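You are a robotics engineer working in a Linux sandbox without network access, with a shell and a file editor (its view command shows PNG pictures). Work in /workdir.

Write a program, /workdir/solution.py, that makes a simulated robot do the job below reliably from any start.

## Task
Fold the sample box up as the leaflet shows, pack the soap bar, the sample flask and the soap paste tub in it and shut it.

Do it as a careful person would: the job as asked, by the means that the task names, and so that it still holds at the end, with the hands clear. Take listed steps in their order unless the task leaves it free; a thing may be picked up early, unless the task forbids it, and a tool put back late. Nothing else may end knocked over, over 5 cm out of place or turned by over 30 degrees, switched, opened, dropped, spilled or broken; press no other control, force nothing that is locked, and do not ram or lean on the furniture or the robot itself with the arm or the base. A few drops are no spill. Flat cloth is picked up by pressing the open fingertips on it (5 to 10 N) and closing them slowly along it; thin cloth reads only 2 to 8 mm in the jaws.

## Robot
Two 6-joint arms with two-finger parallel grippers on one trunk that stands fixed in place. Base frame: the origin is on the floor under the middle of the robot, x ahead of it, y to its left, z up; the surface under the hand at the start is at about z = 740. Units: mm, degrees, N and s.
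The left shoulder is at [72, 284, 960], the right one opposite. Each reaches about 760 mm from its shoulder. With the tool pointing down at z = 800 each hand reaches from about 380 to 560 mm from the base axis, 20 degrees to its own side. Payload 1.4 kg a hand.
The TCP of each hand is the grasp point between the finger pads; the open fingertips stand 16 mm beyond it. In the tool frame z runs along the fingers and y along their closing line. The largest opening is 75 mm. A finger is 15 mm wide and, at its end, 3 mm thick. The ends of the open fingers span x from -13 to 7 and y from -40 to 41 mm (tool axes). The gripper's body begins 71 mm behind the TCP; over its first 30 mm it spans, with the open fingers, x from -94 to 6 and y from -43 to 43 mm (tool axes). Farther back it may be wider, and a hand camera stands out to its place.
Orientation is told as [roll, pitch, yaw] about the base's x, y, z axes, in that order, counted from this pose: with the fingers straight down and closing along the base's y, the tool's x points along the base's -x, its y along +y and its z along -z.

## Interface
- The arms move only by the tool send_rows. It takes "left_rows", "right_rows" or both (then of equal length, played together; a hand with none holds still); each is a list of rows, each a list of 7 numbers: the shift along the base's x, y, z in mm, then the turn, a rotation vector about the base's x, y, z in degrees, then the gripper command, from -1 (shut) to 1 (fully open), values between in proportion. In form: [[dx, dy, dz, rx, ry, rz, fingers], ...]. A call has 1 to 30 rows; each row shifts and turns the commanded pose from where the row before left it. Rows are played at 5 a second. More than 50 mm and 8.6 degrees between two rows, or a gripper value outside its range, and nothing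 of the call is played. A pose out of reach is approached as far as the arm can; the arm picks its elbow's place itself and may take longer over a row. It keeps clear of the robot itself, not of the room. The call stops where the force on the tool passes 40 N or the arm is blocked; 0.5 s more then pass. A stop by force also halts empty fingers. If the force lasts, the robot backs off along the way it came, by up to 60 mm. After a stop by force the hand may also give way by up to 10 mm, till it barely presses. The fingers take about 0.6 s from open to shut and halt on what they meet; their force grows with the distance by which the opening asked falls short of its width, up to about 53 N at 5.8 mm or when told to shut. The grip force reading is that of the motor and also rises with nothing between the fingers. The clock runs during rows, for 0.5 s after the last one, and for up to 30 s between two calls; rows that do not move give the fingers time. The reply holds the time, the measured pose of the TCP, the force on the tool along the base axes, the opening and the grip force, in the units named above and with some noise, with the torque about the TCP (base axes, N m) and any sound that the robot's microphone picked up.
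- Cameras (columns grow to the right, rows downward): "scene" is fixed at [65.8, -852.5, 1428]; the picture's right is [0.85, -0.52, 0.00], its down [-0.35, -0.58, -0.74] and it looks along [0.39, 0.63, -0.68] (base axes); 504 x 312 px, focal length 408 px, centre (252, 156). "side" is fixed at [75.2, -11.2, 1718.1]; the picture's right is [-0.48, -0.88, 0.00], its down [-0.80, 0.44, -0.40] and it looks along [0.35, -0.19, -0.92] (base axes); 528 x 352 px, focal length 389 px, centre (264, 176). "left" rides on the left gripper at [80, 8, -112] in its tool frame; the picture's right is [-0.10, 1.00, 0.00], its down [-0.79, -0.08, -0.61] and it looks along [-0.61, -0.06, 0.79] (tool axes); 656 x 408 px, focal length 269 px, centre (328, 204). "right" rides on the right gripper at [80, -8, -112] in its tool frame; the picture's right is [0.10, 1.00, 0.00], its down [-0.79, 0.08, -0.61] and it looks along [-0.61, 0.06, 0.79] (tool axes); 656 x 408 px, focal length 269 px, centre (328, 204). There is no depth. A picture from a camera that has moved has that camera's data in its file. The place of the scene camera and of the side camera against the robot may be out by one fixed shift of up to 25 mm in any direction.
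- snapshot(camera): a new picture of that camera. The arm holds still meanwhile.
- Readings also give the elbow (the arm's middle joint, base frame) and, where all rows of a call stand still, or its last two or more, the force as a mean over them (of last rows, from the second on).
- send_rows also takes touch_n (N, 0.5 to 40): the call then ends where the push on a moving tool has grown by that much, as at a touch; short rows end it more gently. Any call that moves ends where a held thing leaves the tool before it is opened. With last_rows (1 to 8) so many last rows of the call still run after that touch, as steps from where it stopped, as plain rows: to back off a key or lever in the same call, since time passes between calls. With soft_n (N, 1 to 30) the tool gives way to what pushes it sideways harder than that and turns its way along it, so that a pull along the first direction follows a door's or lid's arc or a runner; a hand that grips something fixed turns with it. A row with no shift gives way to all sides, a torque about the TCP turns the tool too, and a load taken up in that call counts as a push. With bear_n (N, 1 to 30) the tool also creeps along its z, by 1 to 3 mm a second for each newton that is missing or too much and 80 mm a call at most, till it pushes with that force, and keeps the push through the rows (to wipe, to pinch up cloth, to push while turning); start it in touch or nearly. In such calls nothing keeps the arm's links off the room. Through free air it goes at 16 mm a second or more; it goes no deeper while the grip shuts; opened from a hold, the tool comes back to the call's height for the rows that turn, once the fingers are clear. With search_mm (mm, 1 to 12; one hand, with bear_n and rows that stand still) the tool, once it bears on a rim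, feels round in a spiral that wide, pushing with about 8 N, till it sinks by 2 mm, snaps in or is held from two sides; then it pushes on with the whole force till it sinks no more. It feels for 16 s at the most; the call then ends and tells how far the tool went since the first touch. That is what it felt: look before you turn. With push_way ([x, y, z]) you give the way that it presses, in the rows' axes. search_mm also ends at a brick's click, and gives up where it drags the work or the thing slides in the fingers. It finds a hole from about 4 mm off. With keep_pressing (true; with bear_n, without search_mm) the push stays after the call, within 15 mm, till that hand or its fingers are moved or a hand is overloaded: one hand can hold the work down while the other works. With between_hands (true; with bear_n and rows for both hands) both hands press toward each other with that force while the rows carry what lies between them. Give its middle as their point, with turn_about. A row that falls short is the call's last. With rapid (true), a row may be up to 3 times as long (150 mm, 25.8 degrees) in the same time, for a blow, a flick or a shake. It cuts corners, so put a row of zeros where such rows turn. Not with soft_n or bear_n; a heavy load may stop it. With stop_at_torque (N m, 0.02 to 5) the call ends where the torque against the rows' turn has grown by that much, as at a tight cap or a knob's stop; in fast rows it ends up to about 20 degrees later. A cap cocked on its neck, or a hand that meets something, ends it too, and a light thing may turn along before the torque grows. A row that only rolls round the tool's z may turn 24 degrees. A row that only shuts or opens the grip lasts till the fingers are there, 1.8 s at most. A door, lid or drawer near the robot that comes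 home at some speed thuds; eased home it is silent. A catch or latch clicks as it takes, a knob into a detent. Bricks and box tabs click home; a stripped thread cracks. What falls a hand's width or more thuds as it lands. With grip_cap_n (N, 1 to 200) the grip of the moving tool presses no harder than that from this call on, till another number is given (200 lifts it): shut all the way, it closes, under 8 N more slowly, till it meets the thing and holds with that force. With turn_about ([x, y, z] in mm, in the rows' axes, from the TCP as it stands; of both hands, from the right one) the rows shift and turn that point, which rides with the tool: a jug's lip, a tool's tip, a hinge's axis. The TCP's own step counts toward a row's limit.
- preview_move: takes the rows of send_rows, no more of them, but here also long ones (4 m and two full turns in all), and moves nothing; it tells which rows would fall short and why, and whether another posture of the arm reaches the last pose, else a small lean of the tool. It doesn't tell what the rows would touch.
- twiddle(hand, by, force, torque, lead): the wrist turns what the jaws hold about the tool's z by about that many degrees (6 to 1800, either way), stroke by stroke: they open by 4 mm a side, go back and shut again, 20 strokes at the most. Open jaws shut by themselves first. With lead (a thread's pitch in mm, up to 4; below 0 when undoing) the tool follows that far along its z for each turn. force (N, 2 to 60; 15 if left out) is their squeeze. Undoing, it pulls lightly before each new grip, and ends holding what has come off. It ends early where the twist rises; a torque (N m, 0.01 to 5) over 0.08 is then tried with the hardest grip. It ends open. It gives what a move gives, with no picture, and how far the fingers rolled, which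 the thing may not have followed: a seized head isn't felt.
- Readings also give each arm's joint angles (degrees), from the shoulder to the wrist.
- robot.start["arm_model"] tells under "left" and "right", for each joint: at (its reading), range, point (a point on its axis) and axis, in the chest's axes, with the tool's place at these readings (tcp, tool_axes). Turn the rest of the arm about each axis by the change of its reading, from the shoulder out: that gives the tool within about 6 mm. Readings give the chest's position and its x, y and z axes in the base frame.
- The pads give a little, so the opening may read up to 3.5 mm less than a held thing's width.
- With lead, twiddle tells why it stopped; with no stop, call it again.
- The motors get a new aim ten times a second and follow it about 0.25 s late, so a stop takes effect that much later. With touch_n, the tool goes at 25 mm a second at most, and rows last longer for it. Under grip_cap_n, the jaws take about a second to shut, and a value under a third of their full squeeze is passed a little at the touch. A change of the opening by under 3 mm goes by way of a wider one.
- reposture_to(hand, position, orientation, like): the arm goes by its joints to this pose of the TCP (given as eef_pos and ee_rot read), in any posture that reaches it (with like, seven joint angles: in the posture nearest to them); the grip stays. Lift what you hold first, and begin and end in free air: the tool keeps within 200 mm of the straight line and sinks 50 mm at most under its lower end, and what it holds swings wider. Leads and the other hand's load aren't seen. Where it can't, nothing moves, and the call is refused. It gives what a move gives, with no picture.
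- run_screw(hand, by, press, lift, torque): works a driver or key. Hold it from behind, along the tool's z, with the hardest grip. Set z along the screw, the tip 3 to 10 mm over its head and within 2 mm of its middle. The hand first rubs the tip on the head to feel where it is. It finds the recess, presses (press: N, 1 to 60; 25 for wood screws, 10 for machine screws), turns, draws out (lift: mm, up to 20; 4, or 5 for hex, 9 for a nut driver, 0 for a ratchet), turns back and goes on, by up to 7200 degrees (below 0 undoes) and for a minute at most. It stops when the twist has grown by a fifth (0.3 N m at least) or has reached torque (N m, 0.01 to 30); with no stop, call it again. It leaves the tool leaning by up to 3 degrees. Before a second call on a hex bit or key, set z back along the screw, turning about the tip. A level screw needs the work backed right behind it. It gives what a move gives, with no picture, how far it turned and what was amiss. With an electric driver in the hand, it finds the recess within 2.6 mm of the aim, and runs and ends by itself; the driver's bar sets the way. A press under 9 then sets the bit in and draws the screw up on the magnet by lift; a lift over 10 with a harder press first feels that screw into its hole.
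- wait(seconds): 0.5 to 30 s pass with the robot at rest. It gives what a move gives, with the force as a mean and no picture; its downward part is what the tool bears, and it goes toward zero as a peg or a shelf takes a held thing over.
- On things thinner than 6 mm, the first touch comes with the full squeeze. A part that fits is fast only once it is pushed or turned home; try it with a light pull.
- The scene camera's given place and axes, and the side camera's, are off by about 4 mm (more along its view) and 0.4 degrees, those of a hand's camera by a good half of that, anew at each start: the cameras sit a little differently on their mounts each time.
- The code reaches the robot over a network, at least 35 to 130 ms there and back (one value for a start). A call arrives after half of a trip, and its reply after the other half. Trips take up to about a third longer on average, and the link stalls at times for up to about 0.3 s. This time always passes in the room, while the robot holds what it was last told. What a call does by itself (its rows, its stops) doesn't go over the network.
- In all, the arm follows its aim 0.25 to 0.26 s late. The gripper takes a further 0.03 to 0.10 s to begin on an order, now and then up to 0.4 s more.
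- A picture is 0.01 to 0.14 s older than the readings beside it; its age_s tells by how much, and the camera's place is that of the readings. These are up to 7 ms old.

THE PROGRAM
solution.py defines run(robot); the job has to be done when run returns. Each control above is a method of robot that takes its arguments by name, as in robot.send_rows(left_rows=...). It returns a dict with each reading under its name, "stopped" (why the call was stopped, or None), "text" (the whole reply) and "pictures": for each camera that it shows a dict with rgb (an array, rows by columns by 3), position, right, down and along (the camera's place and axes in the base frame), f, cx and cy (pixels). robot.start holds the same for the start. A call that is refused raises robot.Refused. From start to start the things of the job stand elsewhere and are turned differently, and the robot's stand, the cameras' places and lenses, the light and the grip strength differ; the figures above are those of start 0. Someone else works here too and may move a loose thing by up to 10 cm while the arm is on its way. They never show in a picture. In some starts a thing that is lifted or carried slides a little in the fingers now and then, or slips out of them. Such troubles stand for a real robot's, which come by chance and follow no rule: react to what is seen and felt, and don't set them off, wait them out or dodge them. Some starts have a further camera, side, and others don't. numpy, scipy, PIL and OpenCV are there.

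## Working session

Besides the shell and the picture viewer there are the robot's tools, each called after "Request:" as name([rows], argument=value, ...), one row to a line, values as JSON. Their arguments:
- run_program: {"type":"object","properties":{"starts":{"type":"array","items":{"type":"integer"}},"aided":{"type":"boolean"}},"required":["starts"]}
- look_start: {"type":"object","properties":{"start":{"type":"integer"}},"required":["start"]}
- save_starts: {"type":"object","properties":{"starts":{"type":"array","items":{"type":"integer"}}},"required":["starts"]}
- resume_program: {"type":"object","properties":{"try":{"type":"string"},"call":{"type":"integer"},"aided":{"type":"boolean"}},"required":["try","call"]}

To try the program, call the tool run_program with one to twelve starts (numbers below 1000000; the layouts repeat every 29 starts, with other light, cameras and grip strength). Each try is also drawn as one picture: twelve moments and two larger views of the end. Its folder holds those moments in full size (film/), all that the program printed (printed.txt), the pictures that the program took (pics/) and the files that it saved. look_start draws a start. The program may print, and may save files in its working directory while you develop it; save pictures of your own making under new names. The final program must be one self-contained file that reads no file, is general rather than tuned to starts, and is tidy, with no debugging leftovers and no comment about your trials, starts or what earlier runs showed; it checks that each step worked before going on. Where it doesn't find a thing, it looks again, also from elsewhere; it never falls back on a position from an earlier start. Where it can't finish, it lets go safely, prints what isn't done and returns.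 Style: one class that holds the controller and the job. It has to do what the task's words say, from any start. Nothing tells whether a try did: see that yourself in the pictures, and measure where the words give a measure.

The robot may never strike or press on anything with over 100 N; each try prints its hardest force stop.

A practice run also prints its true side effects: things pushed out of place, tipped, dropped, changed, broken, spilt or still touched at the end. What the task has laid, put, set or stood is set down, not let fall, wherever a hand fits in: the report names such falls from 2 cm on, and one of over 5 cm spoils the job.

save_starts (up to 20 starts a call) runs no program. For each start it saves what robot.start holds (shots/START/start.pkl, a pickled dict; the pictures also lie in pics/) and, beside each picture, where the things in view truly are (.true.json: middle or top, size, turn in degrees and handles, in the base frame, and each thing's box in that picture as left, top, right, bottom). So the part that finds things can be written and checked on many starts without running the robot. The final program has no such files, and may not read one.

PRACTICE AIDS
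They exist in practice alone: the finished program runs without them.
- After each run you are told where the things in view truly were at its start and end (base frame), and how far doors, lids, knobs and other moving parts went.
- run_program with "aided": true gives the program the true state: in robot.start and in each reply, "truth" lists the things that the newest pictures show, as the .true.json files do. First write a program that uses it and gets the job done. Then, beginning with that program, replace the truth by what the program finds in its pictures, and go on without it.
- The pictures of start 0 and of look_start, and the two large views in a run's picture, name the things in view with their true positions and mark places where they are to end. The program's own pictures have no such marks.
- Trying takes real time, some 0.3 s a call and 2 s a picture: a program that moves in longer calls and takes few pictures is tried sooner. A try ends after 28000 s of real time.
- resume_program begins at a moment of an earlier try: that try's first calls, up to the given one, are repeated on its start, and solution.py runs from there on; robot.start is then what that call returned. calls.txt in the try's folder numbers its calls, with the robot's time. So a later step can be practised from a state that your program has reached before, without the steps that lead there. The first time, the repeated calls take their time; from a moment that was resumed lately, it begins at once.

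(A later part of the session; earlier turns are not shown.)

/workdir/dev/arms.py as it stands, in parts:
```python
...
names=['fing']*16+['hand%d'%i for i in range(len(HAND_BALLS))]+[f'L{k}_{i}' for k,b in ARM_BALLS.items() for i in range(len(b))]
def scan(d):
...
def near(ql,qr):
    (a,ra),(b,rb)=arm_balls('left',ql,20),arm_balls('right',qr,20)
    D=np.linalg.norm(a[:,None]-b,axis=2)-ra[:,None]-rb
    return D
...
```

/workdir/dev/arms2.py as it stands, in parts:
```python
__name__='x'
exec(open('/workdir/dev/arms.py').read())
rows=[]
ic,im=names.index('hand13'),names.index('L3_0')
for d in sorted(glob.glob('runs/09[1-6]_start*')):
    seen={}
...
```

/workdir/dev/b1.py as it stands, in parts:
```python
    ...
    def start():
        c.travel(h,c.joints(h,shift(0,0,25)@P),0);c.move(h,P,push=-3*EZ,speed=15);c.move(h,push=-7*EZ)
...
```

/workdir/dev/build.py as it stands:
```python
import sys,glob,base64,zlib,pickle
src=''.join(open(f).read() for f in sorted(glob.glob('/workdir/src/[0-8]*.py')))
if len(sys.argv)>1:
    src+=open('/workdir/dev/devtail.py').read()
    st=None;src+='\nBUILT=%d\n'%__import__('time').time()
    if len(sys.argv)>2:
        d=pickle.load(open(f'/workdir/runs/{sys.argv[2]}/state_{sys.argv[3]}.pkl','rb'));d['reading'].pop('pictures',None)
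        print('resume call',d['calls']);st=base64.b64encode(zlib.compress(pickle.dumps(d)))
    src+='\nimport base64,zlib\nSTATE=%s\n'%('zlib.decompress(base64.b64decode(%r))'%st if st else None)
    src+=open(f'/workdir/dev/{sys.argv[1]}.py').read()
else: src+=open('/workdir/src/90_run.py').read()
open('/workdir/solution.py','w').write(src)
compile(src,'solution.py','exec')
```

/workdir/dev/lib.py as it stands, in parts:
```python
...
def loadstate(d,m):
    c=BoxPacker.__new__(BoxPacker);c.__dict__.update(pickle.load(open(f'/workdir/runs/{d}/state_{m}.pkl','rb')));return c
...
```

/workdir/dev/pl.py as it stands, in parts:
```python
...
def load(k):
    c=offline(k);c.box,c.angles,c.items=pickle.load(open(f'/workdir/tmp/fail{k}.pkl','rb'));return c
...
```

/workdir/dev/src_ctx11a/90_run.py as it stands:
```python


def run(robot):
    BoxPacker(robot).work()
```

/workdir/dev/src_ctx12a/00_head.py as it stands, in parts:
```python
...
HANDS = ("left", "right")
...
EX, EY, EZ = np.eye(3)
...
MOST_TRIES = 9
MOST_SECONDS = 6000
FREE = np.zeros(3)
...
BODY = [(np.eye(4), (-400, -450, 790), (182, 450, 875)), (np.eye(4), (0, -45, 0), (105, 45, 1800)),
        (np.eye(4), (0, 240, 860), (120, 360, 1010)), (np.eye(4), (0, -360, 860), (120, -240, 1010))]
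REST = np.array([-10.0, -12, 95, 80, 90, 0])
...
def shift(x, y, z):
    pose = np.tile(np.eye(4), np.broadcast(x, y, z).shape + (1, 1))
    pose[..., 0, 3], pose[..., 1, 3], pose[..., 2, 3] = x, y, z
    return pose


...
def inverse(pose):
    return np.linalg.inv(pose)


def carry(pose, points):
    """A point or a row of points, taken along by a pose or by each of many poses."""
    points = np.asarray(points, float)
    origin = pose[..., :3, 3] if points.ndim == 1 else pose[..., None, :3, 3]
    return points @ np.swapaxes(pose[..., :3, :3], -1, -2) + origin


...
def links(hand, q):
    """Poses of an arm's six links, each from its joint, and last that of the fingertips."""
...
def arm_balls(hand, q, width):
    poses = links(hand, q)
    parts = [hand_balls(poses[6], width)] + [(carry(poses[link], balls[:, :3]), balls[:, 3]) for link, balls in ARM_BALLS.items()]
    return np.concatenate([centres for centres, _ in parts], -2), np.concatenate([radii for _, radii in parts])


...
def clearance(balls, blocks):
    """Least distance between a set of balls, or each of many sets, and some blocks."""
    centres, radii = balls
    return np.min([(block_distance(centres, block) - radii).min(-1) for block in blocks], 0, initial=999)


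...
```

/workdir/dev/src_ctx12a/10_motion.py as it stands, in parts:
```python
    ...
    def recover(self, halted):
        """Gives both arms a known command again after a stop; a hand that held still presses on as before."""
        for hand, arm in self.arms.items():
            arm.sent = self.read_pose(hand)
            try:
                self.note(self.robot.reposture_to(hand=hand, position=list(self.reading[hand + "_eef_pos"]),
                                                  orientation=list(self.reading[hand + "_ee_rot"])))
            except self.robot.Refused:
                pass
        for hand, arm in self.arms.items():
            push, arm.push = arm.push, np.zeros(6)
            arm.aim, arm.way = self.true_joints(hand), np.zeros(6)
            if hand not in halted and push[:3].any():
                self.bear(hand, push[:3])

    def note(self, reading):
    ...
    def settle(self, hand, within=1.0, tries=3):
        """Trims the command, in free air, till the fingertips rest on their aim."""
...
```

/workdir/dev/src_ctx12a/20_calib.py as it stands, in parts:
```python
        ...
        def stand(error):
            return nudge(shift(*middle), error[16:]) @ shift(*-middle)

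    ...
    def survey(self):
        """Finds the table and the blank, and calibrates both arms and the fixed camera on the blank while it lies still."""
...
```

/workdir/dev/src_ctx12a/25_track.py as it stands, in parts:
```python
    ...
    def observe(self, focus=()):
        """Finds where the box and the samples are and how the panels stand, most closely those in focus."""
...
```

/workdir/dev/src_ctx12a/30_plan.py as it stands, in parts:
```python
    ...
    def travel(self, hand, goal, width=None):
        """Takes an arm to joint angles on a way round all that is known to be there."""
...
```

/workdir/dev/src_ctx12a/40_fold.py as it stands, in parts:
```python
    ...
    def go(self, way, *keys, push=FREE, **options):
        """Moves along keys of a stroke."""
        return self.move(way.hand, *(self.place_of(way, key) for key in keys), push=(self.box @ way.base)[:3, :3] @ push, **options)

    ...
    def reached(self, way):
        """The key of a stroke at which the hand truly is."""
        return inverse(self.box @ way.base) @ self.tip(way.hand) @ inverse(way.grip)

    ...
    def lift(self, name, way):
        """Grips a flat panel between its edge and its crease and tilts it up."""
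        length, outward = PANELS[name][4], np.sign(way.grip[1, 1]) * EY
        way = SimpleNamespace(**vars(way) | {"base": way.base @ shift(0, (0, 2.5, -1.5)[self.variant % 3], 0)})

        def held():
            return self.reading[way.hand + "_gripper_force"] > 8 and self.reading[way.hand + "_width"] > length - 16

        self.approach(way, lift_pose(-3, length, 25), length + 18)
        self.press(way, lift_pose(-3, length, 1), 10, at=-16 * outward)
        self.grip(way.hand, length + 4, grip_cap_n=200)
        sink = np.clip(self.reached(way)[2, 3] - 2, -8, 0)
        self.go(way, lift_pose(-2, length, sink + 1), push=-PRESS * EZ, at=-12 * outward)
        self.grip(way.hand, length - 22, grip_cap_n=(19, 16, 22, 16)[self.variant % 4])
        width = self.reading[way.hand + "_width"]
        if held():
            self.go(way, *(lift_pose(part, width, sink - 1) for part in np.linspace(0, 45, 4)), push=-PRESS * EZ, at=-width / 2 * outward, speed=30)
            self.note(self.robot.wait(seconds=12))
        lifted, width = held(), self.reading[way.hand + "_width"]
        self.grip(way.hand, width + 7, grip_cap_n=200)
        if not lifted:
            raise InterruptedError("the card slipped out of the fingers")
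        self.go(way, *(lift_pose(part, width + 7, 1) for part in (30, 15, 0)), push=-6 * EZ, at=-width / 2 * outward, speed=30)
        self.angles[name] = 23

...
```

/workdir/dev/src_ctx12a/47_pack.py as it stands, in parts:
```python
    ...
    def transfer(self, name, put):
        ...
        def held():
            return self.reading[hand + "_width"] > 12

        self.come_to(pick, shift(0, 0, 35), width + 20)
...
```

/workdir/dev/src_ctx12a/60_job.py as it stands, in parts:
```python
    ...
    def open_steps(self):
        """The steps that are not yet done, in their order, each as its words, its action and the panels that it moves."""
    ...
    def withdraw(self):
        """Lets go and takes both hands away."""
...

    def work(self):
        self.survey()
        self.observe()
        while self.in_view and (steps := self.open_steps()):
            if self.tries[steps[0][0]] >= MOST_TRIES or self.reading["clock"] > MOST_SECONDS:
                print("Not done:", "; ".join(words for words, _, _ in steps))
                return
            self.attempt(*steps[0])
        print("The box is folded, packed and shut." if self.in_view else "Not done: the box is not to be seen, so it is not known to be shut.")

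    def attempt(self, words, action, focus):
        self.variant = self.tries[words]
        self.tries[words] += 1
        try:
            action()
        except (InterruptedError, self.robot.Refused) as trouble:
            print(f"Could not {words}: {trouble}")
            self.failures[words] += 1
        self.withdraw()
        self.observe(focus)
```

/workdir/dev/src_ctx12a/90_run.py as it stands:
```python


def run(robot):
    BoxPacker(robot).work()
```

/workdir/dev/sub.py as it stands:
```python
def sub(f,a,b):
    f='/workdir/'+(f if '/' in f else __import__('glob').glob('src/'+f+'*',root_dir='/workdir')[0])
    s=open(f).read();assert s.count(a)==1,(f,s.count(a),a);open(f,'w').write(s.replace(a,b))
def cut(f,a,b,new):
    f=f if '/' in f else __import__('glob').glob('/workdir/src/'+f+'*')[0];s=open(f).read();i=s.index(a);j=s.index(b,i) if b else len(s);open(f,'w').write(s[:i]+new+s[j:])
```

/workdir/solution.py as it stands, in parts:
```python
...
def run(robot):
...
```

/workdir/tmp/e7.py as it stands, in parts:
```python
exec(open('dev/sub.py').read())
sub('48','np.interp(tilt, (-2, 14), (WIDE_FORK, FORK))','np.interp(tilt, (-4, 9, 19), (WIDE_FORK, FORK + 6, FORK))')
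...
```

```bash
cd /workdir && cat > dev/arms3.py <<'E'
__name__='x'
exec(open('/workdir/dev/arms.py').read())
rows=[];ie=names.index('L1_2')
for d in sorted(glob.glob('runs/09[1-6]_start*')):
    for c,ql,qr,l in scan(d):
        if np.abs(ql-REST).max()<8 or np.abs(qr-REST).max()<8: continue
        A,B=links('left',ql),links('right',qr)
        w=carry(inverse(A[1]),B[3][:3,3])
        D=near(ql,qr)[ie-2:ie+3,ie+1:]
        if D.min()<70 and 'L aim' in l: rows.append((round(D.min()),d[5:],c,w.round(),round(near(ql,qr)[ie].min()),l[l.find(' e['):][:34]))
ref=[r for r in rows if (r[1],r[2]) in (('096_start76',205),('091_start47',197),('096_start76',152))]
for r in ref:
    print('REF',*r)
    for s in sorted(rows,key=lambda s:np.linalg.norm(s[3]-r[3]))[1:6]: print('    ',*s)
E
python3 dev/arms3.py | cut -c1-150; grep -E "^(19[3-9]) " runs/091_start47/log.txt | cut -c1-120
```

```text
REF 40 091_start47 197 [ 84. -91. 219.] 54  e[ 2.4 -1.7 -2.4] F[ 0 -2 -1] w30
     40 091_start47 197 [ 84. -91. 219.] 54  e[ 2.4 -1.7 -2.4] F[ 0 -2 -1] w30
     38 091_start47 195 [ 82. -91. 220.] 52  e[ 4.3 -4.6 -7.4] F[ 4 -9  1] w2.
     45 091_start47 192 [ 89. -91. 217.] 58  e[-0.5  1.2 -5.5] F[-3  2  0] w2.
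     47 091_start47 191 [ 91. -91. 216.] 60  e[-0.2 -0.7  0.3] F[-5  8  1] w35
     48 091_start47 190 [ 92. -90. 216.] 59  e[-3.2 -2.2 -0.5] F[-1  0  2] w35
REF 65 096_start76 152 [  80. -102.  324.] 65  e[-0.5 -8.5 -0.5] F[-4  7  0] w36
     56 096_start76 205 [ 74. -95. 321.] 56  e[0.1 0.2 0.1] F[ 1 -3  1] w35.9 
     47 091_start47 163 [  75. -113.  308.] 47  e[ 5.3 -1.5 -5.2] F[0 2 2] w2.1 g
     62 091_start47 165 [  94. -113.  303.] 62  e[ 3.7  3.1 -5.4] F[ 6 -7  2] w2.
     63 091_start47 166 [  95. -113.  303.] 63  e[ 4.3  2.6 -4.2] F[ 4 -6 -2] w2.
     46 091_start38 144 [ 80. -87. 299.] 46  e[ 0.9 -0.8 -1.7] F[-5  6  4] w1.
REF 56 096_start76 205 [ 74. -95. 321.] 56  e[0.1 0.2 0.1] F[ 1 -3  1] w35.9 
     65 096_start76 152 [  80. -102.  324.] 65  e[-0.5 -8.5 -0.5] F[-4  7  0] w36
     47 091_start47 163 [  75. -113.  308.] 47  e[ 5.3 -1.5 -5.2] F[0 2 2] w2.1 g
     46 091_start38 144 [ 80. -87. 299.] 46  e[ 0.9 -0.8 -1.7] F[-5  6  4] w1.
     42 095_start38 154 [ 79. -84. 296.] 42  e[ 2.9 -0.3 -2. ] F[-4  5  4] w2.
     53 091_start38 147 [ 92. -88. 296.] 53  e[ 0.1 -0.  -1.1] F[ 1 -1 -1] w1.
193 550.1 L aim[ 75 -46  33] e[ 3.9 -8.6 -6.9] F[ 1 -3  2] w2.2 g57 the left upper arm leant on something, up to 28 N Rf
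195 563.8 L aim[ 56 -78  34] e[ 4.3 -4.6 -7.4] F[ 4 -9  1] w2.4 g56 the left upper arm leant on something, up to 7 N Rfe
196 564.9 L aim[ 56 -78  34] e[ 3.5 -4.4 -5.1] F[-1  3 -4] w2.1 g56 Rfe=91 box(407 62 742 y36 t1) bw=1
197 565.9 L aim[ 56 -78  34] e[ 2.4 -1.7 -2.4] F[ 0 -2 -1] w30.3 g0 Rfe=88 Rs=83 box(407 62 741 y36 t0) bw=0
198 stop in row 4 (right hand): the force on the tool passed its limit at 40 N (the readings are from after the stop) (f
```

```bash
cd /workdir && cat > dev/arms4.py <<'E'
__name__='x'
exec(open('/workdir/dev/arms.py').read())
import re
for d in sorted(glob.glob('runs/09[1-6]_start*')):
    last=-9
    for c,ql,qr,l in scan(d):
        m=re.search(r'the (\w+ [a-z ]+) leant on ([a-z ]+), up to (\d+) N',l)
        if m:
            D=near(ql,qr);D2=D.copy();D2[:30,:30]=999;i,j=np.unravel_index(D2.argmin(),D.shape)
            hand=m[1].split()[0];q=ql if hand=='left' else qr
            if c-last>3 or int(m[3])>15: print(d[5:],c,m[1],m[3],names[i],names[j],round(D[i,j]),'body',round(clearance(arm_balls(hand,q,30),BODY[:2])),carry(inverse(links('left',ql)[1]),links('right',qr)[3][:3,3]).round(),l[l.find('aim')-2:][:22])
            last=c
E
python3 dev/arms4.py | cut -c1-150 | head -50; grep -c leant runs/096_*/log.txt
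```

```text
091_start47 193 left upper arm 28 L1_1 L3_0 27 body 83 [ 70. -89. 225.] L aim[ 75 -46  33] e[ 
091_start47 201 right forearm 5 L1_1 L3_0 48 body 23 [ 92. -91. 214.] R aim[-1 22  5] e[-0.7
095_start54 584 left forearm 4 hand6 L3_0 258 body 140 [ 145. -423.  117.] L aim[  65 -192    8] 
runs/096_start51/log.txt:0
runs/096_start53/log.txt:0
runs/096_start57/log.txt:0
runs/096_start59/log.txt:0
runs/096_start60/log.txt:0
runs/096_start64/log.txt:0
runs/096_start65/log.txt:0
runs/096_start66/log.txt:0
runs/096_start75/log.txt:0
runs/096_start76/log.txt:0
runs/096_start85/log.txt:0
runs/096_start97/log.txt:0
```

```bash
cd /workdir && cat > /tmp/p.py <<'E'
__name__='x'
exec(open('/workdir/dev/arms.py').read())
c=loadstate('096_start76',5);c.robot=None
qr=np.array([53.2,54.4,75.3,31.5,95.5,18.]);ql=np.array([25.1,68.8,30.4,59.4,74.6,-29.2])
c.arms['right'].aim=qr;c.arms['right'].width=0
print({h:c.arms[h].stand[:3,3] for h in HANDS},{h:c.arms[h].error[:6] for h in HANDS},{h:c.arms[h].error[16:] for h in HANDS})
def sw(hand,stops,width):
    print(len(stops))
    for a,b in zip([c.arms[hand].aim,*stops],stops):
        for q in np.linspace(a,b,12)[6:]:
            D=near(q,qr);i,j=np.unravel_index(D.argmin(),D.shape);print(names[i],names[j],round(D[i,j]),end=' | ')
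c.swing=sw
c.travel('left',ql,36)
E
python3 /tmp/p.py
```

```text
{'left': array([32.9,  3.4, -8.9]), 'right': array([21.9, -6.2, -4.5])} {'left': array([0.2, 0.7, 0.4, 3.6, 1.4, 0.9]), 'right': array([ 0.2,  0.9,  0. ,  0. , -0.1,  0.9])} {'left': array([14. , -3.7, -0.9,  0.4, -1.4, -0.2]), 'right': array([ 1.5, -6.1,  4.1,  0.1, -1.4,  0.2])}
1
fing L3_0 81 | fing L3_0 78 | hand13 L3_0 58 | hand13 L3_0 41 | hand13 L3_0 40 | L1_2 L2_4 55 | 
```

```bash
cd /workdir && cat > /tmp/e.py <<'E'
exec(open('dev/sub.py').read())
sub('47','''            return self.reading[hand + "_width"] > 12
''','''            return self.reading[hand + "_width"] > width - 12
''')
sub('47','''        if held():
            self.settle(hand, 2)
            self.go(put, shift(0, 0, 10), speed=40)
        if held():
            self.settle(hand, 2)
            self.go(put, np.eye(4), push=-4 * EZ, speed=12)
        self.fallen = self.fallen - {name} if held() else self.fallen | {name}
''','''        for above, force, speed in ((10, 0, 40), (0, 4, 12)):
            if held():
                self.settle(hand, 2)
            if held():
                self.go(put, shift(0, 0, above), push=-force * EZ, speed=speed)
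        set_down = held() or np.linalg.norm(self.reached(put)[:3, 3]) < 18
        self.fallen = self.fallen - {name} if set_down else self.fallen | {name}
''')
cut('60','    def work(self):','    def attempt(self','''    def work(self):
        """Does the open steps till none is left, or else lets go and says which are."""
        left = ["find the box, fold it, pack it and shut it"]
        try:
            self.survey()
            self.observe()
            while self.in_view:
                steps = self.open_steps()
                left = [words for words, _, _ in steps]
                if not left or self.tries[left[0]] >= MOST_TRIES or self.reading["clock"] > MOST_SECONDS:
                    break
                self.attempt(*steps[0])
        except (ValueError, self.robot.Refused) as trouble:
            print("Could not go on:", trouble)
            with suppress(ValueError, self.robot.Refused):
                self.withdraw()
        print("Not done: " + "; ".join(left) if left else "The box is folded, packed and shut.")

''')
sub('60','except (InterruptedError, self.robot.Refused) as trouble:','except (InterruptedError, ValueError, self.robot.Refused) as trouble:')
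sub('00','MOST_SECONDS = 6000','MOST_SECONDS = 4000')
sub('10','''            try:
                self.note(self.robot.reposture_to(hand=hand, position=list(self.reading[hand + "_eef_pos"]),
                                                  orientation=list(self.reading[hand + "_ee_rot"])))
            except self.robot.Refused:
                pass
''','''            with suppress(self.robot.Refused):
                self.note(self.robot.reposture_to(hand=hand, position=list(self.reading[hand + "_eef_pos"]),
                                                  orientation=list(self.reading[hand + "_ee_rot"])))
''')
E
cat dev/sub.py; python3 /tmp/e.py; tail -45 src/60_job.py; grep -n -A14 "^def sample_grips" src/05_strokes.py
grep -hE "== STEP|g(3[0-9]|4[0-9])" runs/09[56]_start*/log.txt | awk '/== STEP/{s=$0; p=($4=="pack"); n=$6" "$7; next} p{for(i=1;i<=NF;i++) if($i~/^w[0-9]/){w=int(substr($i,2)); if(w>5) c[n" "w]++}} END{for(k in c) print k, c[k]}' | sort | tr '\n' ';'
```

```text
def sub(f,a,b):
    f='/workdir/'+(f if '/' in f else __import__('glob').glob('src/'+f+'*',root_dir='/workdir')[0])
    s=open(f).read();assert s.count(a)==1,(f,s.count(a),a);open(f,'w').write(s.replace(a,b))
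def cut(f,a,b,new):
    f=f if '/' in f else __import__('glob').glob('/workdir/src/'+f+'*')[0];s=open(f).read();i=s.index(a);j=s.index(b,i) if b else len(s);open(f,'w').write(s[:i]+new+s[j:])
                steps[:2] = steps[1::-1]
        return steps

    def withdraw(self):
        """Lets go and takes both hands away."""
        for hand, arm in self.arms.items():
            if arm.push.any():
                self.move(hand)
            if self.reading[hand + "_width"] > arm.width + 1.5:
                self.grip(hand, self.reading[hand + "_width"] + 14, grip_cap_n=200)
        for hand in sorted(HANDS, key=lambda hand: -self.aim(hand)[2, 3]):
            height = self.aim(hand)[2, 3] - TABLE
            if height < 30:
                self.move(hand, self.aim(hand) @ shift(0, 0, height - 40))
            self.travel(hand, REST)

    def work(self):
        """Does the open steps till none is left, or else lets go and says which are."""
        left = ["find the box, fold it, pack it and shut it"]
        try:
            self.survey()
            self.observe()
            while self.in_view:
                steps = self.open_steps()
                left = [words for words, _, _ in steps]
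                if not left or self.tries[left[0]] >= MOST_TRIES or self.reading["clock"] > MOST_SECONDS:
                    break
                self.attempt(*steps[0])
        except (ValueError, self.robot.Refused) as trouble:
            print("Could not go on:", trouble)
            with suppress(ValueError, self.robot.Refused):
                self.withdraw()
        print("Not done: " + "; ".join(left) if left else "The box is folded, packed and shut.")

    def attempt(self, words, action, focus):
        self.variant = self.tries[words]
        self.tries[words] += 1
        try:
            action()
        except (InterruptedError, ValueError, self.robot.Refused) as trouble:
            print(f"Could not {words}: {trouble}")
            self.failures[words] += 1
        self.withdraw()
        self.observe(focus)

20:def sample_grips(name, askew):
21-    """Jaws across a sample, from the middle of its underside; askew, also off its middle and off its axes."""
22-    length, width, _ = SAMPLES[name][0]
23-    oblong, offsets = length > width, np.linspace(-1, 1, 9) * (length / 2 - 3) * askew
24-    yaws = range(0, 180, 15) if not oblong else (-30, -15, 0, 15, 30) if askew else (0,)
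25-    pitches = np.outer((-1, 1), (0, 10, 20, 30, 40, 45 * askew, 50))
26-    x, yaw, roll, pitch, flip = grid(np.unique(offsets), yaws, range(-10, 11, 10 - 5 * askew), np.unique(pitches), (0, 180))
27-    grips = turn(EZ, yaw * (1 - oblong)) @ shift(x, 0, 12 + 0.55 * np.abs(roll)) @ turn(EZ, yaw * oblong)
28-    grips = grips @ turn(EX, roll) @ turn(EY, pitch) @ turn(EZ, flip) @ DOWN @ shift(0, 0, 7)
29-    firm = np.linalg.norm(grips[:, :2, 3], axis=1) < length / 2 - (9 if oblong else 20)
30-    if name == "sample flask":
31-        on_cap = (np.abs(grips[:, 0, 3] - 42) < 1) & (np.abs(yaw) < 20)
32-        firm = firm & (grips[:, 0, 3] < SHOULDER - 8 - 0.37 * np.abs(yaw)) | on_cap
33-    return grips[firm], ((pitch / 45) ** 2 + (roll / 9) ** 2 + (4.5 * x / length) ** 2 + (yaw / 20) ** 2 * oblong)[firm]
34-
sample flask 41 197;sample flask 42 39;sample flask 43 52;soap bar 49 213;soap bar 50 68;soap bar 51 49;soap paste 29 12;soap paste 52 52;soap paste 53 229;soap paste 54 10;
```

```bash
cd /workdir && python3 dev/build.py && wc -l solution.py && python3 - <<'E'
import ast,re,collections
s=open('/workdir/solution.py').read();t=ast.parse(s)
words=collections.Counter(re.findall(r'\w+',s))
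names=[n.name for n in ast.walk(t) if isinstance(n,(ast.FunctionDef,ast.ClassDef))]
names+=[x.id for n in t.body if isinstance(n,ast.Assign) for tt in n.targets for x in ast.walk(tt) if isinstance(x,ast.Name)]
names+=[(a.asname or a.name) for n in t.body if isinstance(n,(ast.Import,ast.ImportFrom)) for a in n.names]
print('unused',[n for n in names if words[n]<2])
for f in ast.walk(t):
    if isinstance(f,ast.FunctionDef):
        st={x.id for x in ast.walk(f) if isinstance(x,ast.Name) and isinstance(x.ctx,ast.Store)}|{a.arg for a in f.args.args}
        ld={x.id for x in ast.walk(f) if isinstance(x,ast.Name) and isinstance(x.ctx,ast.Load)}
        if st-ld-{'_','self'}: print(f.name,st-ld-{'_','self'})
print('attrs once',[a for a in set(re.findall(r'self\.(\w+)',s)) if words[a]<2])
print('longest',max(map(len,s.splitlines())))
E
grep -n "#\|truth\|open(\|print(" solution.py | cut -c1-170; grep -n "def \|truth" dev/devtail.py | cut -c1-170; cat dev/all.py
```

```text
2127 solution.py
unused ['run', '__init__']
attrs once []
longest 149
54:# The free part of the mat, from the middle of the leaflet; x points to the wall behind it.
56:# Each panel: its parent, the middle of its crease, the way it lies from there, its half length and its width.
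70:# Each sample: its size, the places across the box that it may take, and its place along the box.
73:# The colours of each sample: a hue, how far it may be off, and the least saturation.
75:# Half of the flat blank's outline, from the middle of its floor; the lid lies toward +y.
83:# Silhouette of one open finger as its hand's camera sees it, from the TCP in tool axes.
774:    # ---- the arms
910:    # ---- the cameras
1132:    # ---- keeping track
1254:    # ---- planning
1380:    # ---- folding
1669:    # ---- packing
1939:    # ---- the job
2108:            print("Could not go on:", trouble)
2111:        print("Not done: " + "; ".join(left) if left else "The box is folded, packed and shut.")
2119:            print(f"Could not {words}: {trouble}")
7:    def __init__(s, robot, owner): s.r=robot; s.o=owner; s.start=robot.start; s.Refused=robot.Refused
8:    def __getattr__(s, name):
9:        def call(**k):
13:            if 'truth' in r:
14:                s.o.seen=r['truth']
15:                for t in r['truth']: s.o.T[t['name'].replace('sample box ','')]=t
16:            if r.get('stopped') or 'out of reach' in r['text']: s.o.p(s.o.calls,'stop',(r['stopped'] or '')[8:200],*[l[:150] for l in r['text'].split('\n') if 'reach' 
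20:    def __init__(s, robot, state=None):
21:        s.calls=0; s.T={}; s.seen=robot.start.get('truth',[])
27:    def p(s,*a): print(*a,file=s.log,flush=True)
28:    def mark(s,name):
31:    def truth(s):
40:    def true_place(s):
42:    def play(s,tracks,**k):
54:            s.p(s.calls,r['clock'],*['%s aim%s e%s F%s w%.1f g%.0f'%(h[0].upper(),(B@s.aim(h))[:3,3].round().astype(int),gap(B@s.aim(h),B@s.tip(h))[:3],(B[:3,:3]@r[h+'
55:    def look(s,camera):
58:        v['file']='v%03d_%s.pkl'%(s.calls,camera);s.p(s.calls,'look',camera,s.truth())
60:    def find_mount(s,*a):
62:    def fit_blank(s,view,guess,reach):
65:    def calibrate(s):
67:    def survey(s):
73:    def compare(s,tag,guard):
82:    def observe(s,*a):
84:    def check_box(s,w):
87:    def track_box(s,views,m):
90:    def track_sample(s,name,view):
93:    def check_sample(s,name,view):
97:    def transfer(s,n,w): show(s,w);super().transfer(n,w)
98:    def prepare(s,*a,**k):
100:    def slide_box(s,t):
102:    def check_card(s,h):
104:    def attempt(s,words,method,arguments):
106:        def m(*a):
112:def retruth(c):
116:def trueroom(c):
120:def show(c,w):
123:def setroom(c,tb):
126:def trueangles(c):
130:def agreement(views,states,gate):
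def run(robot):
    if time.time()>BUILT+900 and not STATE: return print('late')
    c=Dev(robot,STATE)
    if STATE: c.survey=lambda:None
    t=time.time()
    try: c.work()
    except SystemExit: pass
    finally: c.p('END began %.0f real %.0f cpu %.0f'%(t-BUILT,time.time()-t,time.process_time()))
```

```bash
cd /workdir && python3 - <<'E'
exec(open('dev/sub.py').read())
sub('47','> width - 12\n','> 12\n')
E
sed -n '67,111p;130,140p' dev/devtail.py | cut -c1-210; time dev/fs 1 2>&1 | tail -4 | cut -c1-400; python3 dev/build.py; python3 - <<'E'
import pickle,importlib.util,types
sp=importlib.util.spec_from_file_location('s','/workdir/solution.py');m=importlib.util.module_from_spec(sp);sp.loader.exec_module(m)
st=pickle.load(open('/workdir/shots/1/start.pkl','rb'))
class Refused(Exception): pass
def no(**k): raise Refused('test')
m.run(types.SimpleNamespace(start=st,Refused=Refused,snapshot=lambda camera:st,send_rows=no))
E
```

```text
    def survey(s):
        super().survey()
        for x in s.sightings: del x.view
        s.scene_pose=1
        if s.T: s.off=s.box@inverse(on_table(*s.true_place()))
        s.p('  survey',s.scene_shift,gap(np.eye(4),s.table),list(s.items))
    def compare(s,tag,guard):
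        if not s.T or not hasattr(s,'off'): return s.p('  vis',tag,s.box_state().round().astype(int),*[s.lying(n)[:3,3].round() for n in s.items])
        B=s.off@on_table(*s.true_place());e=gap(np.eye(4),inverse(B)@s.box)[[0,1,5]]
        t={n:s.T[n]['now'] if n in s.T and not(s.locked and n in FRONT+SIDES) else s.angles[n] for n in PANELS};d={n:s.angles[n]-t[n] for n in PANELS}
        d['inner wall']+=d.pop('wall top')+d['front wall'];d['lid']+=d['back wall']
        it={n:(s.items[n][:3,3]-carry(s.off,s.T[n]['centre'])) for n in s.items if n in s.T}
        bad=guard and (np.abs(e).max()>9 or max(map(abs,d.values()))>13)
        s.p('!! vision' if bad else '  vis',tag,e,*['%s=%.0f(%.0f)'%(SH[n],s.angles[n],t[n]) for n in d if guard and abs(d[n])>3],*['%s%s'%(n[-3:],x.round()) for n,x in it.items() if guard and np.abs(x).max()>8
        if bad and MODE=='guard': s.put_box(B);s.angles.update(t)
    def observe(s,*a):
        t=time.process_time();super().observe(*a);s.compare('obs %.0fs'%(time.process_time()-t),1)
    def check_box(s,w):
        try: super().check_box(w)
        finally: s.compare('chk',0)
    def track_box(s,views,m):
        pickle.dump(([v['file'] for v in views],s.box_state(),m,s.locked),open('tracks.pk','ab'))
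        q=super().track_box(views,m);s.p('  sure %.2f'%q,len(views));return q
    def track_sample(s,name,view):
        P,q=s.sight_sample(name,view);s.p('  sample',name,'%.2f'%q,P[:3,3]-carry(getattr(s,'off',np.eye(4)),s.T[name]['centre']) if name in s.T else '')
        return super().track_sample(name,view)
    def check_sample(s,name,view):
        P,q=s.sight_sample(name,view);t=carry(getattr(s,'off',np.eye(4)),s.T[name]['centre']) if name in s.T else 0;b=s.items[name]
        try: super().check_sample(name,view)
        finally: s.p('  chks',name,'%.2f'%q,*(x[:3,3]-t for x in (b,P,s.items[name])))
    def transfer(s,n,w): show(s,w);super().transfer(n,w)
    def prepare(s,*a,**k):
        t=time.process_time();w=super().prepare(*a,**k);show(s,w);return w
    def slide_box(s,t):
        s.p('=to',gap(np.eye(4),inverse(s.table)@t[-1])[[0,1,5]].round());super().slide_box(t)
    def check_card(s,h):
        if not DRY: super().check_card(h)
    def attempt(s,words,method,arguments):
        s.n=getattr(s,'n',0)+1;s.p('== STEP',s.n,words);t=time.process_time()
        def m(*a):
            try: method(*a)
            except InterruptedError as e: s.p('!! failed',e);raise
        super().attempt(words,m,arguments);s.mark(str(s.n));s.p('cpu %.0f'%(time.process_time()-t))
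        s.tr=getattr(s,'tr',[])+[words]
        if s.n>=globals().get('LAST',99) or s.tr.count(words)>=globals().get('MAXTRY',5)+('ear' in words) or time.time()>BUILT+globals().get('MINUTES',70)*60: raise SystemExit
def agreement(views,states,gate):
    r=_agreement(views,states,gate)
    if len(states)==2 and gate==8: open('agree.txt','a').write('%s\n'%r)
    return r
1 ok(9 56s) 
Could not go on: test
Not done: find the box, fold it, pack it and shut it
real	0m56.421s
user	0m51.721s
sys	0m2.095s
```

```bash
cd /workdir && grep -n "MODE" dev/devtail.py dev/all.py | cut -c1-120; grep -H "!! vision" runs/096_*/log.txt | cut -c6-200; grep -c truth solution.py; tail -4 solution.py
```

```text
dev/devtail.py:3:DRY=globals().get('DRY');MODE='log'
dev/devtail.py:81:        if bad and MODE=='guard': s.put_box(B);s.angles.update(t)
096_start51/log.txt:!! vision obs 7s [1.1 0.2 0.3] Rbe=86(90) flap=55(87) Lw=64(96) Rw=100(95)
096_start57/log.txt:!! vision obs 7s [-0.6  2.6  0.9] bw=95(88) flap=63(86) Lw=58(92) Rw=66(102) bar[ -3. -11.  -3.]
096_start59/log.txt:!! vision obs 6s [ 1.5 -2.8 -0.1] flap=88(85) Lw=51(93) Rw=99(94)
096_start60/log.txt:!! vision obs 4s [ 3.6 -4.8  0.4] flap=73(60) tub[-1.  8.  0.]
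096_start64/log.txt:!! vision obs 7s [1.8 4.  0.6] bw=94(88) flap=63(85) Lw=55(95) Rw=69(93)
096_start65/log.txt:!! vision obs 5s [-0.2 -3.3 -0.2] Rbe=87(90) lid=90(94) flap=69(86)
096_start76/log.txt:!! vision obs 7s [3.2 2.9 0.4] bw=95(88) lid=84(94) flap=63(85) Lw=61(93)
096_start85/log.txt:!! vision obs 7s [-2.3  3.1  0.3] bw=94(88) Lw=92(89) Rw=60(93) bar[ 9. -9. -3.]
0


def run(robot):
    BoxPacker(robot).work()
```

Request:
run_program(starts=[201,202,203,204,205,206,207,208,209,210,211,212])

```text
start 201: the program ran to its end; ended at 2697 s after 1105 calls; force stops 2, the hardest at 40 N; side effects: none; picture: runs/097_start201/film.png
truly, at the start (base frame, mm): sample box middle [314.0, 292.0, 741.0], turned 116.0 degrees; soap bar middle [698.0, 214.0, 751.0], turned 144.0 degrees; sample box inside top [313.0, 292.0, 743.0], turned 116.0 degrees; sample flask middle [589.0, 255.0, 750.0], turned 89.0 degrees; soap paste tub middle [679.0, 355.0, 750.0], turned 86.0 degrees; sample box right side middle [264.0, 397.0, 741.0], turned to 0.0 degrees (shut 90.0, open 0.0); sample box right back ear middle [169.0, 351.0, 741.0], turned to 0.0 degrees (shut 90.0, open 0.0); sample box right front ear middle [360.0, 444.0, 741.0], turned to -0.0 degrees (shut 90.0, open 0.0); sample box back wall middle [219.0, 246.0, 741.0], turned to -0.0 degrees (shut 90.0, open 0.0); sample box left back ear middle [270.0, 142.0, 741.0], turned to 0.0 degrees (shut 90.0, open 0.0); sample box front wall middle [410.0, 339.0, 741.0], turned to -0.0 degrees (shut 90.0, open 0.0); sample box left lid wing middle [171.0, 105.0, 741.0], turned to 0.0 degrees (shut 90.0, open 0.0); sample box wall top middle [435.0, 351.0, 741.0], turned to -0.0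 degrees (shut 90.0, open 0.0); box folding leaflet middle [285.0, 591.0, 873.0], turned 0.0 degrees; sample box inner wall middle [460.0, 363.0, 741.0], turned to -0.0 degrees (shut 90.0, open 0.0); sample box left side middle [365.0, 188.0, 741.0], turned to 0.0 degrees (shut 90.0, open 0.0)
truly, at the end (base frame, mm): sample box middle [385.0, 254.0, 741.0], turned 171.0 degrees; soap bar middle [414.0, 266.0, 754.0], turned 172.0 degrees; sample box inside top [385.0, 252.0, 743.0], turned 171.0 degrees; sample flask middle [380.0, 209.0, 753.0], turned -8.0 degrees; soap paste tub middle [339.0, 282.0, 753.0], turned -81.0 degrees; sample box wall top middle [397.0, 332.0, 791.0], turned to 86.4 degrees (shut 90.0, open 0.0); sample box right front ear middle [335.0, 341.0, 766.0], turned to 89.6 degrees (shut 90.0, open 0.0); sample box right lid wing middle [300.0, 263.0, 769.0], turned to 94.6 degrees (shut 90.0, open 0.0); sample box right side middle [295.0, 268.0, 766.0], turned to 89.5 degrees (shut 90.0, open 0.0); sample box lid middle [384.0, 247.0, 788.0], turned to 93.8 degrees (shut 90.0, open 0.0); sample box inner wall middle [397.0, 328.0, 767.0], turned to 92.7 degrees (shut 90.0, open 0.0); sample box front wall middle [398.0, 335.0, 766.0], turned to 89.4 degrees (shut 90.0, open 0.0); sample box lid flap middle [396.0, 324.0, 765.0], turned to 86.0 degrees (shut 90.0, open 0.0); sample box right back ear middle [310.0, 186.0, 766.0], turned to 89.5 degrees (shut 90.0, open 0.0); sample box left front ear middle [459.0, 322.0, 766.0], turned to 89.6 degrees (shut 90.0, open 0.0); box folding leaflet middle [285.0, 592.0, 873.0], turned 0.0 degrees
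truly, parts that move: sample box right side turns from 90 (shut) to 0 (open) degrees: 0 at the start, 0 to 138.5 on the way, 89.5 at the end; sample box right back ear turns from 90 (shut) to 0 (open) degrees: 0 at the start, -5.9 to 149.5 on the way, 89.5 at the end; sample box right front ear turns from 90 (shut) to 0 (open) degrees: -0 at the start, -5.8 to 150.3 on the way, 89.6 at the end; sample box back wall turns from 90 (shut) to 0 (open) degrees: -0 at the start, -3.7 to 90.5 on the way, 88.2 at the end; sample box left back ear turns from 90 (shut) to 0 (open) degrees: 0 at the start, -6.2 to 149.5 on the way, 89.5 at the end; sample box front wall turns from 90 (shut) to 0 (open) degrees: -0 at the start, -0.6 to 91 on the way, 89.4 at the end; sample box left lid wing turns from 90 (shut) to 0 (open) degrees: 0 at the start, 0 to 156.4 on the way, 91.8 at the end; sample box wall top turns from 90 (shut) to 0 (open) degrees: -0 at the start, -1 to 88.6 on the way, 86.4 at the end
Could not fold the left side up: the card slipped out of the fingers
Could not fold the right side up: the card slipped out of the fingers
Could not fold the right side up: the card slipped out of the fingers
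Could not fold the right back ear in: the box is not where it was
The box is folded, packed and shut.

start 202: the program ran to its end; ended at 3076 s after 1225 calls; force stops 1, the hardest at 41 N; side effects: none; picture: runs/097_start202/film.png
truly, at the start (base frame, mm): sample box middle [434.0, 187.0, 741.0], turned 44.0 degrees; soap bar middle [607.0, 35.0, 751.0], turned -160.0 degrees; sample box inside top [433.0, 189.0, 743.0], turned 44.0 degrees; sample flask middle [643.0, -113.0, 750.0], turned 60.0 degrees; soap paste tub middle [447.0, -85.0, 750.0], turned 0.0 degrees; sample box left back ear middle [277.0, 184.0, 741.0], turned to 0.0 degrees (shut 90.0, open 0.0); sample box back wall middle [360.0, 264.0, 741.0], turned to -0.0 degrees (shut 90.0, open 0.0); sample box left side middle [350.0, 107.0, 741.0], turned to 0.0 degrees (shut 90.0, open 0.0); sample box left lid wing middle [212.0, 267.0, 741.0], turned to 0.0 degrees (shut 90.0, open 0.0); sample box lid middle [291.0, 338.0, 741.0], turned to 0.0 degrees (shut 90.0, open 0.0); sample box right back ear middle [445.0, 344.0, 741.0], turned to 0.0 degrees (shut 90.0, open 0.0); sample box left front ear middle [424.0, 30.0, 741.0], turned to -0.0 degrees (shut 90.0, open 0.0); sample box right side middle [518.0, 268.0, 741.0], turned to 0.0 degrees (shut 90.0, open 0.0); sample box front wall middle [507.0, 111.0, 741.0], turned to -0.0 degrees (shut 90.0, open 0.0); sample box right lid wing middle [365.0, 413.0, 741.0], turned to 0.0 degrees (shut 90.0, open 0.0); sample box wall top middle [526.0, 90.0, 741.0], turned to -0.0 degrees (shut 90.0, open 0.0)
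truly, at the end (base frame, mm): sample box middle [397.0, 156.0, 741.0], turned 176.0 degrees; soap bar middle [363.0, 172.0, 754.0], turned 176.0 degrees; sample box inside top [397.0, 155.0, 743.0], turned 176.0 degrees; sample flask middle [414.0, 109.0, 753.0], turned -3.0 degrees; soap paste tub middle [431.0, 179.0, 753.0], turned -9.0 degrees; sample box wall top middle [402.0, 235.0, 791.0], turned to 87.9 degrees (shut 90.0, open 0.0); sample box right front ear middle [340.0, 239.0, 766.0], turned to 89.6 degrees (shut 90.0, open 0.0); sample box front wall middle [403.0, 238.0, 766.0], turned to 89.4 degrees (shut 90.0, open 0.0); sample box inner wall middle [402.0, 231.0, 767.0], turned to 91.2 degrees (shut 90.0, open 0.0); sample box lid flap middle [402.0, 226.0, 766.0], turned to 85.8 degrees (shut 90.0, open 0.0); sample box right side middle [305.0, 163.0, 766.0], turned to 89.5 degrees (shut 90.0, open 0.0); sample box right lid wing middle [311.0, 158.0, 769.0], turned to 93.9 degrees (shut 90.0, open 0.0); sample box lid middle [396.0, 150.0, 788.0], turned to 93.9 degrees (shut 90.0, open 0.0); box folding leaflet middle [523.0, 445.0, 873.0], turned -43.0 degrees; sample box left front ear middle [465.0, 230.0, 766.0], turned to 89.6 degrees (shut 90.0, open 0.0); sample box right back ear middle [327.0, 83.0, 766.0], turned to 89.5 degrees (shut 90.0, open 0.0)
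truly, parts that move: sample box left back ear turns from 90 (shut) to 0 (open) degrees: 0 at the start, -8 to 149.8 on the way, 89.4 at the end; sample box back wall turns from 90 (shut) to 0 (open) degrees: -0 at the start, -7.8 to 90.5 on the way, 87.8 at the end; sample box left side turns from 90 (shut) to 0 (open) degrees: 0 at the start, 0 to 139.9 on the way, 89.5 at the end; sample box left lid wing turns from 90 (shut) to 0 (open) degrees: 0 at the start, 0 to 157.4 on the way, 92.5 at the end; sample box lid turns from 90 (shut) to 0 (open) degrees: 0 at the start, -3.1 to 93.9 on the way, 93.9 at the end; sample box right back ear turns from 90 (shut) to 0 (open) degrees: 0 at the start, -6.7 to 149.6 on the way, 89.5 at the end; sample box left front ear turns from 90 (shut) to 0 (open) degrees: -0 at the start, -7.7 to 151 on the way, 89.6 at the end; sample box right side turns from 90 (shut) to 0 (open) degrees: 0 at the start, 0 to 139 on the way, 89.5 at the end
Could not crease the inner wall: the card slipped out of the fingers
Could not crease the inner wall: the card slipped out of the fingers
The box is folded, packed and shut.

start 203: the program ran to its end; ended at 2297 s after 938 calls; force stops 0; side effects: none; picture: runs/097_start203/film.png
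truly, at the start (base frame, mm): sample box middle [324.0, -168.0, 741.0], turned -4.0 degrees; soap bar middle [595.0, -374.0, 751.0], turned 70.0 degrees; sample box inside top [324.0, -166.0, 743.0], turned -4.0 degrees; sample flask middle [267.0, -493.0, 750.0], turned -70.0 degrees; soap paste tub middle [512.0, -540.0, 750.0], turned 143.0 degrees; sample box left back ear middle [215.0, -55.0, 741.0], turned to 0.0 degrees (shut 90.0, open 0.0); sample box back wall middle [331.0, -62.0, 741.0], turned to -0.0 degrees (shut 90.0, open 0.0); sample box left lid wing middle [232.0, 49.0, 741.0], turned to 0.0 degrees (shut 90.0, open 0.0); sample box inner wall middle [314.0, -329.0, 741.0], turned to 0.0 degrees (shut 90.0, open 0.0); sample box left side middle [208.0, -160.0, 741.0], turned to 0.0 degrees (shut 90.0, open 0.0); sample box lid middle [338.0, 39.0, 741.0], turned to 0.0 degrees (shut 90.0, open 0.0); sample box wall top middle [316.0, -302.0, 741.0], turned to -0.0 degrees (shut 90.0, open 0.0); sample box front wall middle [317.0, -274.0, 741.0], turned to -0.0 degrees (shut 90.0, open 0.0); sample box right front ear middle [433.0, -282.0, 741.0], turned to -0.0 degrees (shut 90.0, open 0.0); sample box right back ear middle [447.0, -70.0, 741.0], turned to 0.0 degrees (shut 90.0, open 0.0); sample box right lid wing middle [443.0, 35.0, 741.0], turned to 0.0 degrees (shut 90.0, open 0.0)
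truly, at the end (base frame, mm): sample box middle [351.0, 88.0, 741.0], turned -180.0 degrees; soap bar middle [322.0, 101.0, 754.0], turned -179.0 degrees; sample box inside top [351.0, 87.0, 743.0], turned -180.0 degrees; sample flask middle [335.0, 41.0, 753.0], turned 1.0 degrees; sample box wall top middle [351.0, 167.0, 791.0], turned to 85.3 degrees (shut 90.0, open 0.0); sample box right front ear middle [288.0, 166.0, 766.0], turned to 89.6 degrees (shut 90.0, open 0.0); sample box front wall middle [351.0, 170.0, 766.0], turned to 89.4 degrees (shut 90.0, open 0.0); sample box inner wall middle [351.0, 163.0, 767.0], turned to 93.8 degrees (shut 90.0, open 0.0); sample box lid flap middle [351.0, 159.0, 765.0], turned to 85.3 degrees (shut 90.0, open 0.0); sample box left front ear middle [413.0, 167.0, 766.0], turned to 89.6 degrees (shut 90.0, open 0.0); sample box lid middle [351.0, 81.0, 788.0], turned to 94.4 degrees (shut 90.0, open 0.0); sample box right side middle [260.0, 88.0, 766.0], turned to 89.6 degrees (shut 90.0, open 0.0); sample box right lid wing middle [266.0, 83.0, 769.0], turned to 95.3 degrees (shut 90.0, open 0.0); sample box left lid wing middle [437.0, 84.0, 769.0], turned to 93.1 degrees (shut 90.0, open 0.0); sample box left side middle [443.0, 89.0, 766.0], turned to 89.6 degrees (shut 90.0, open 0.0)
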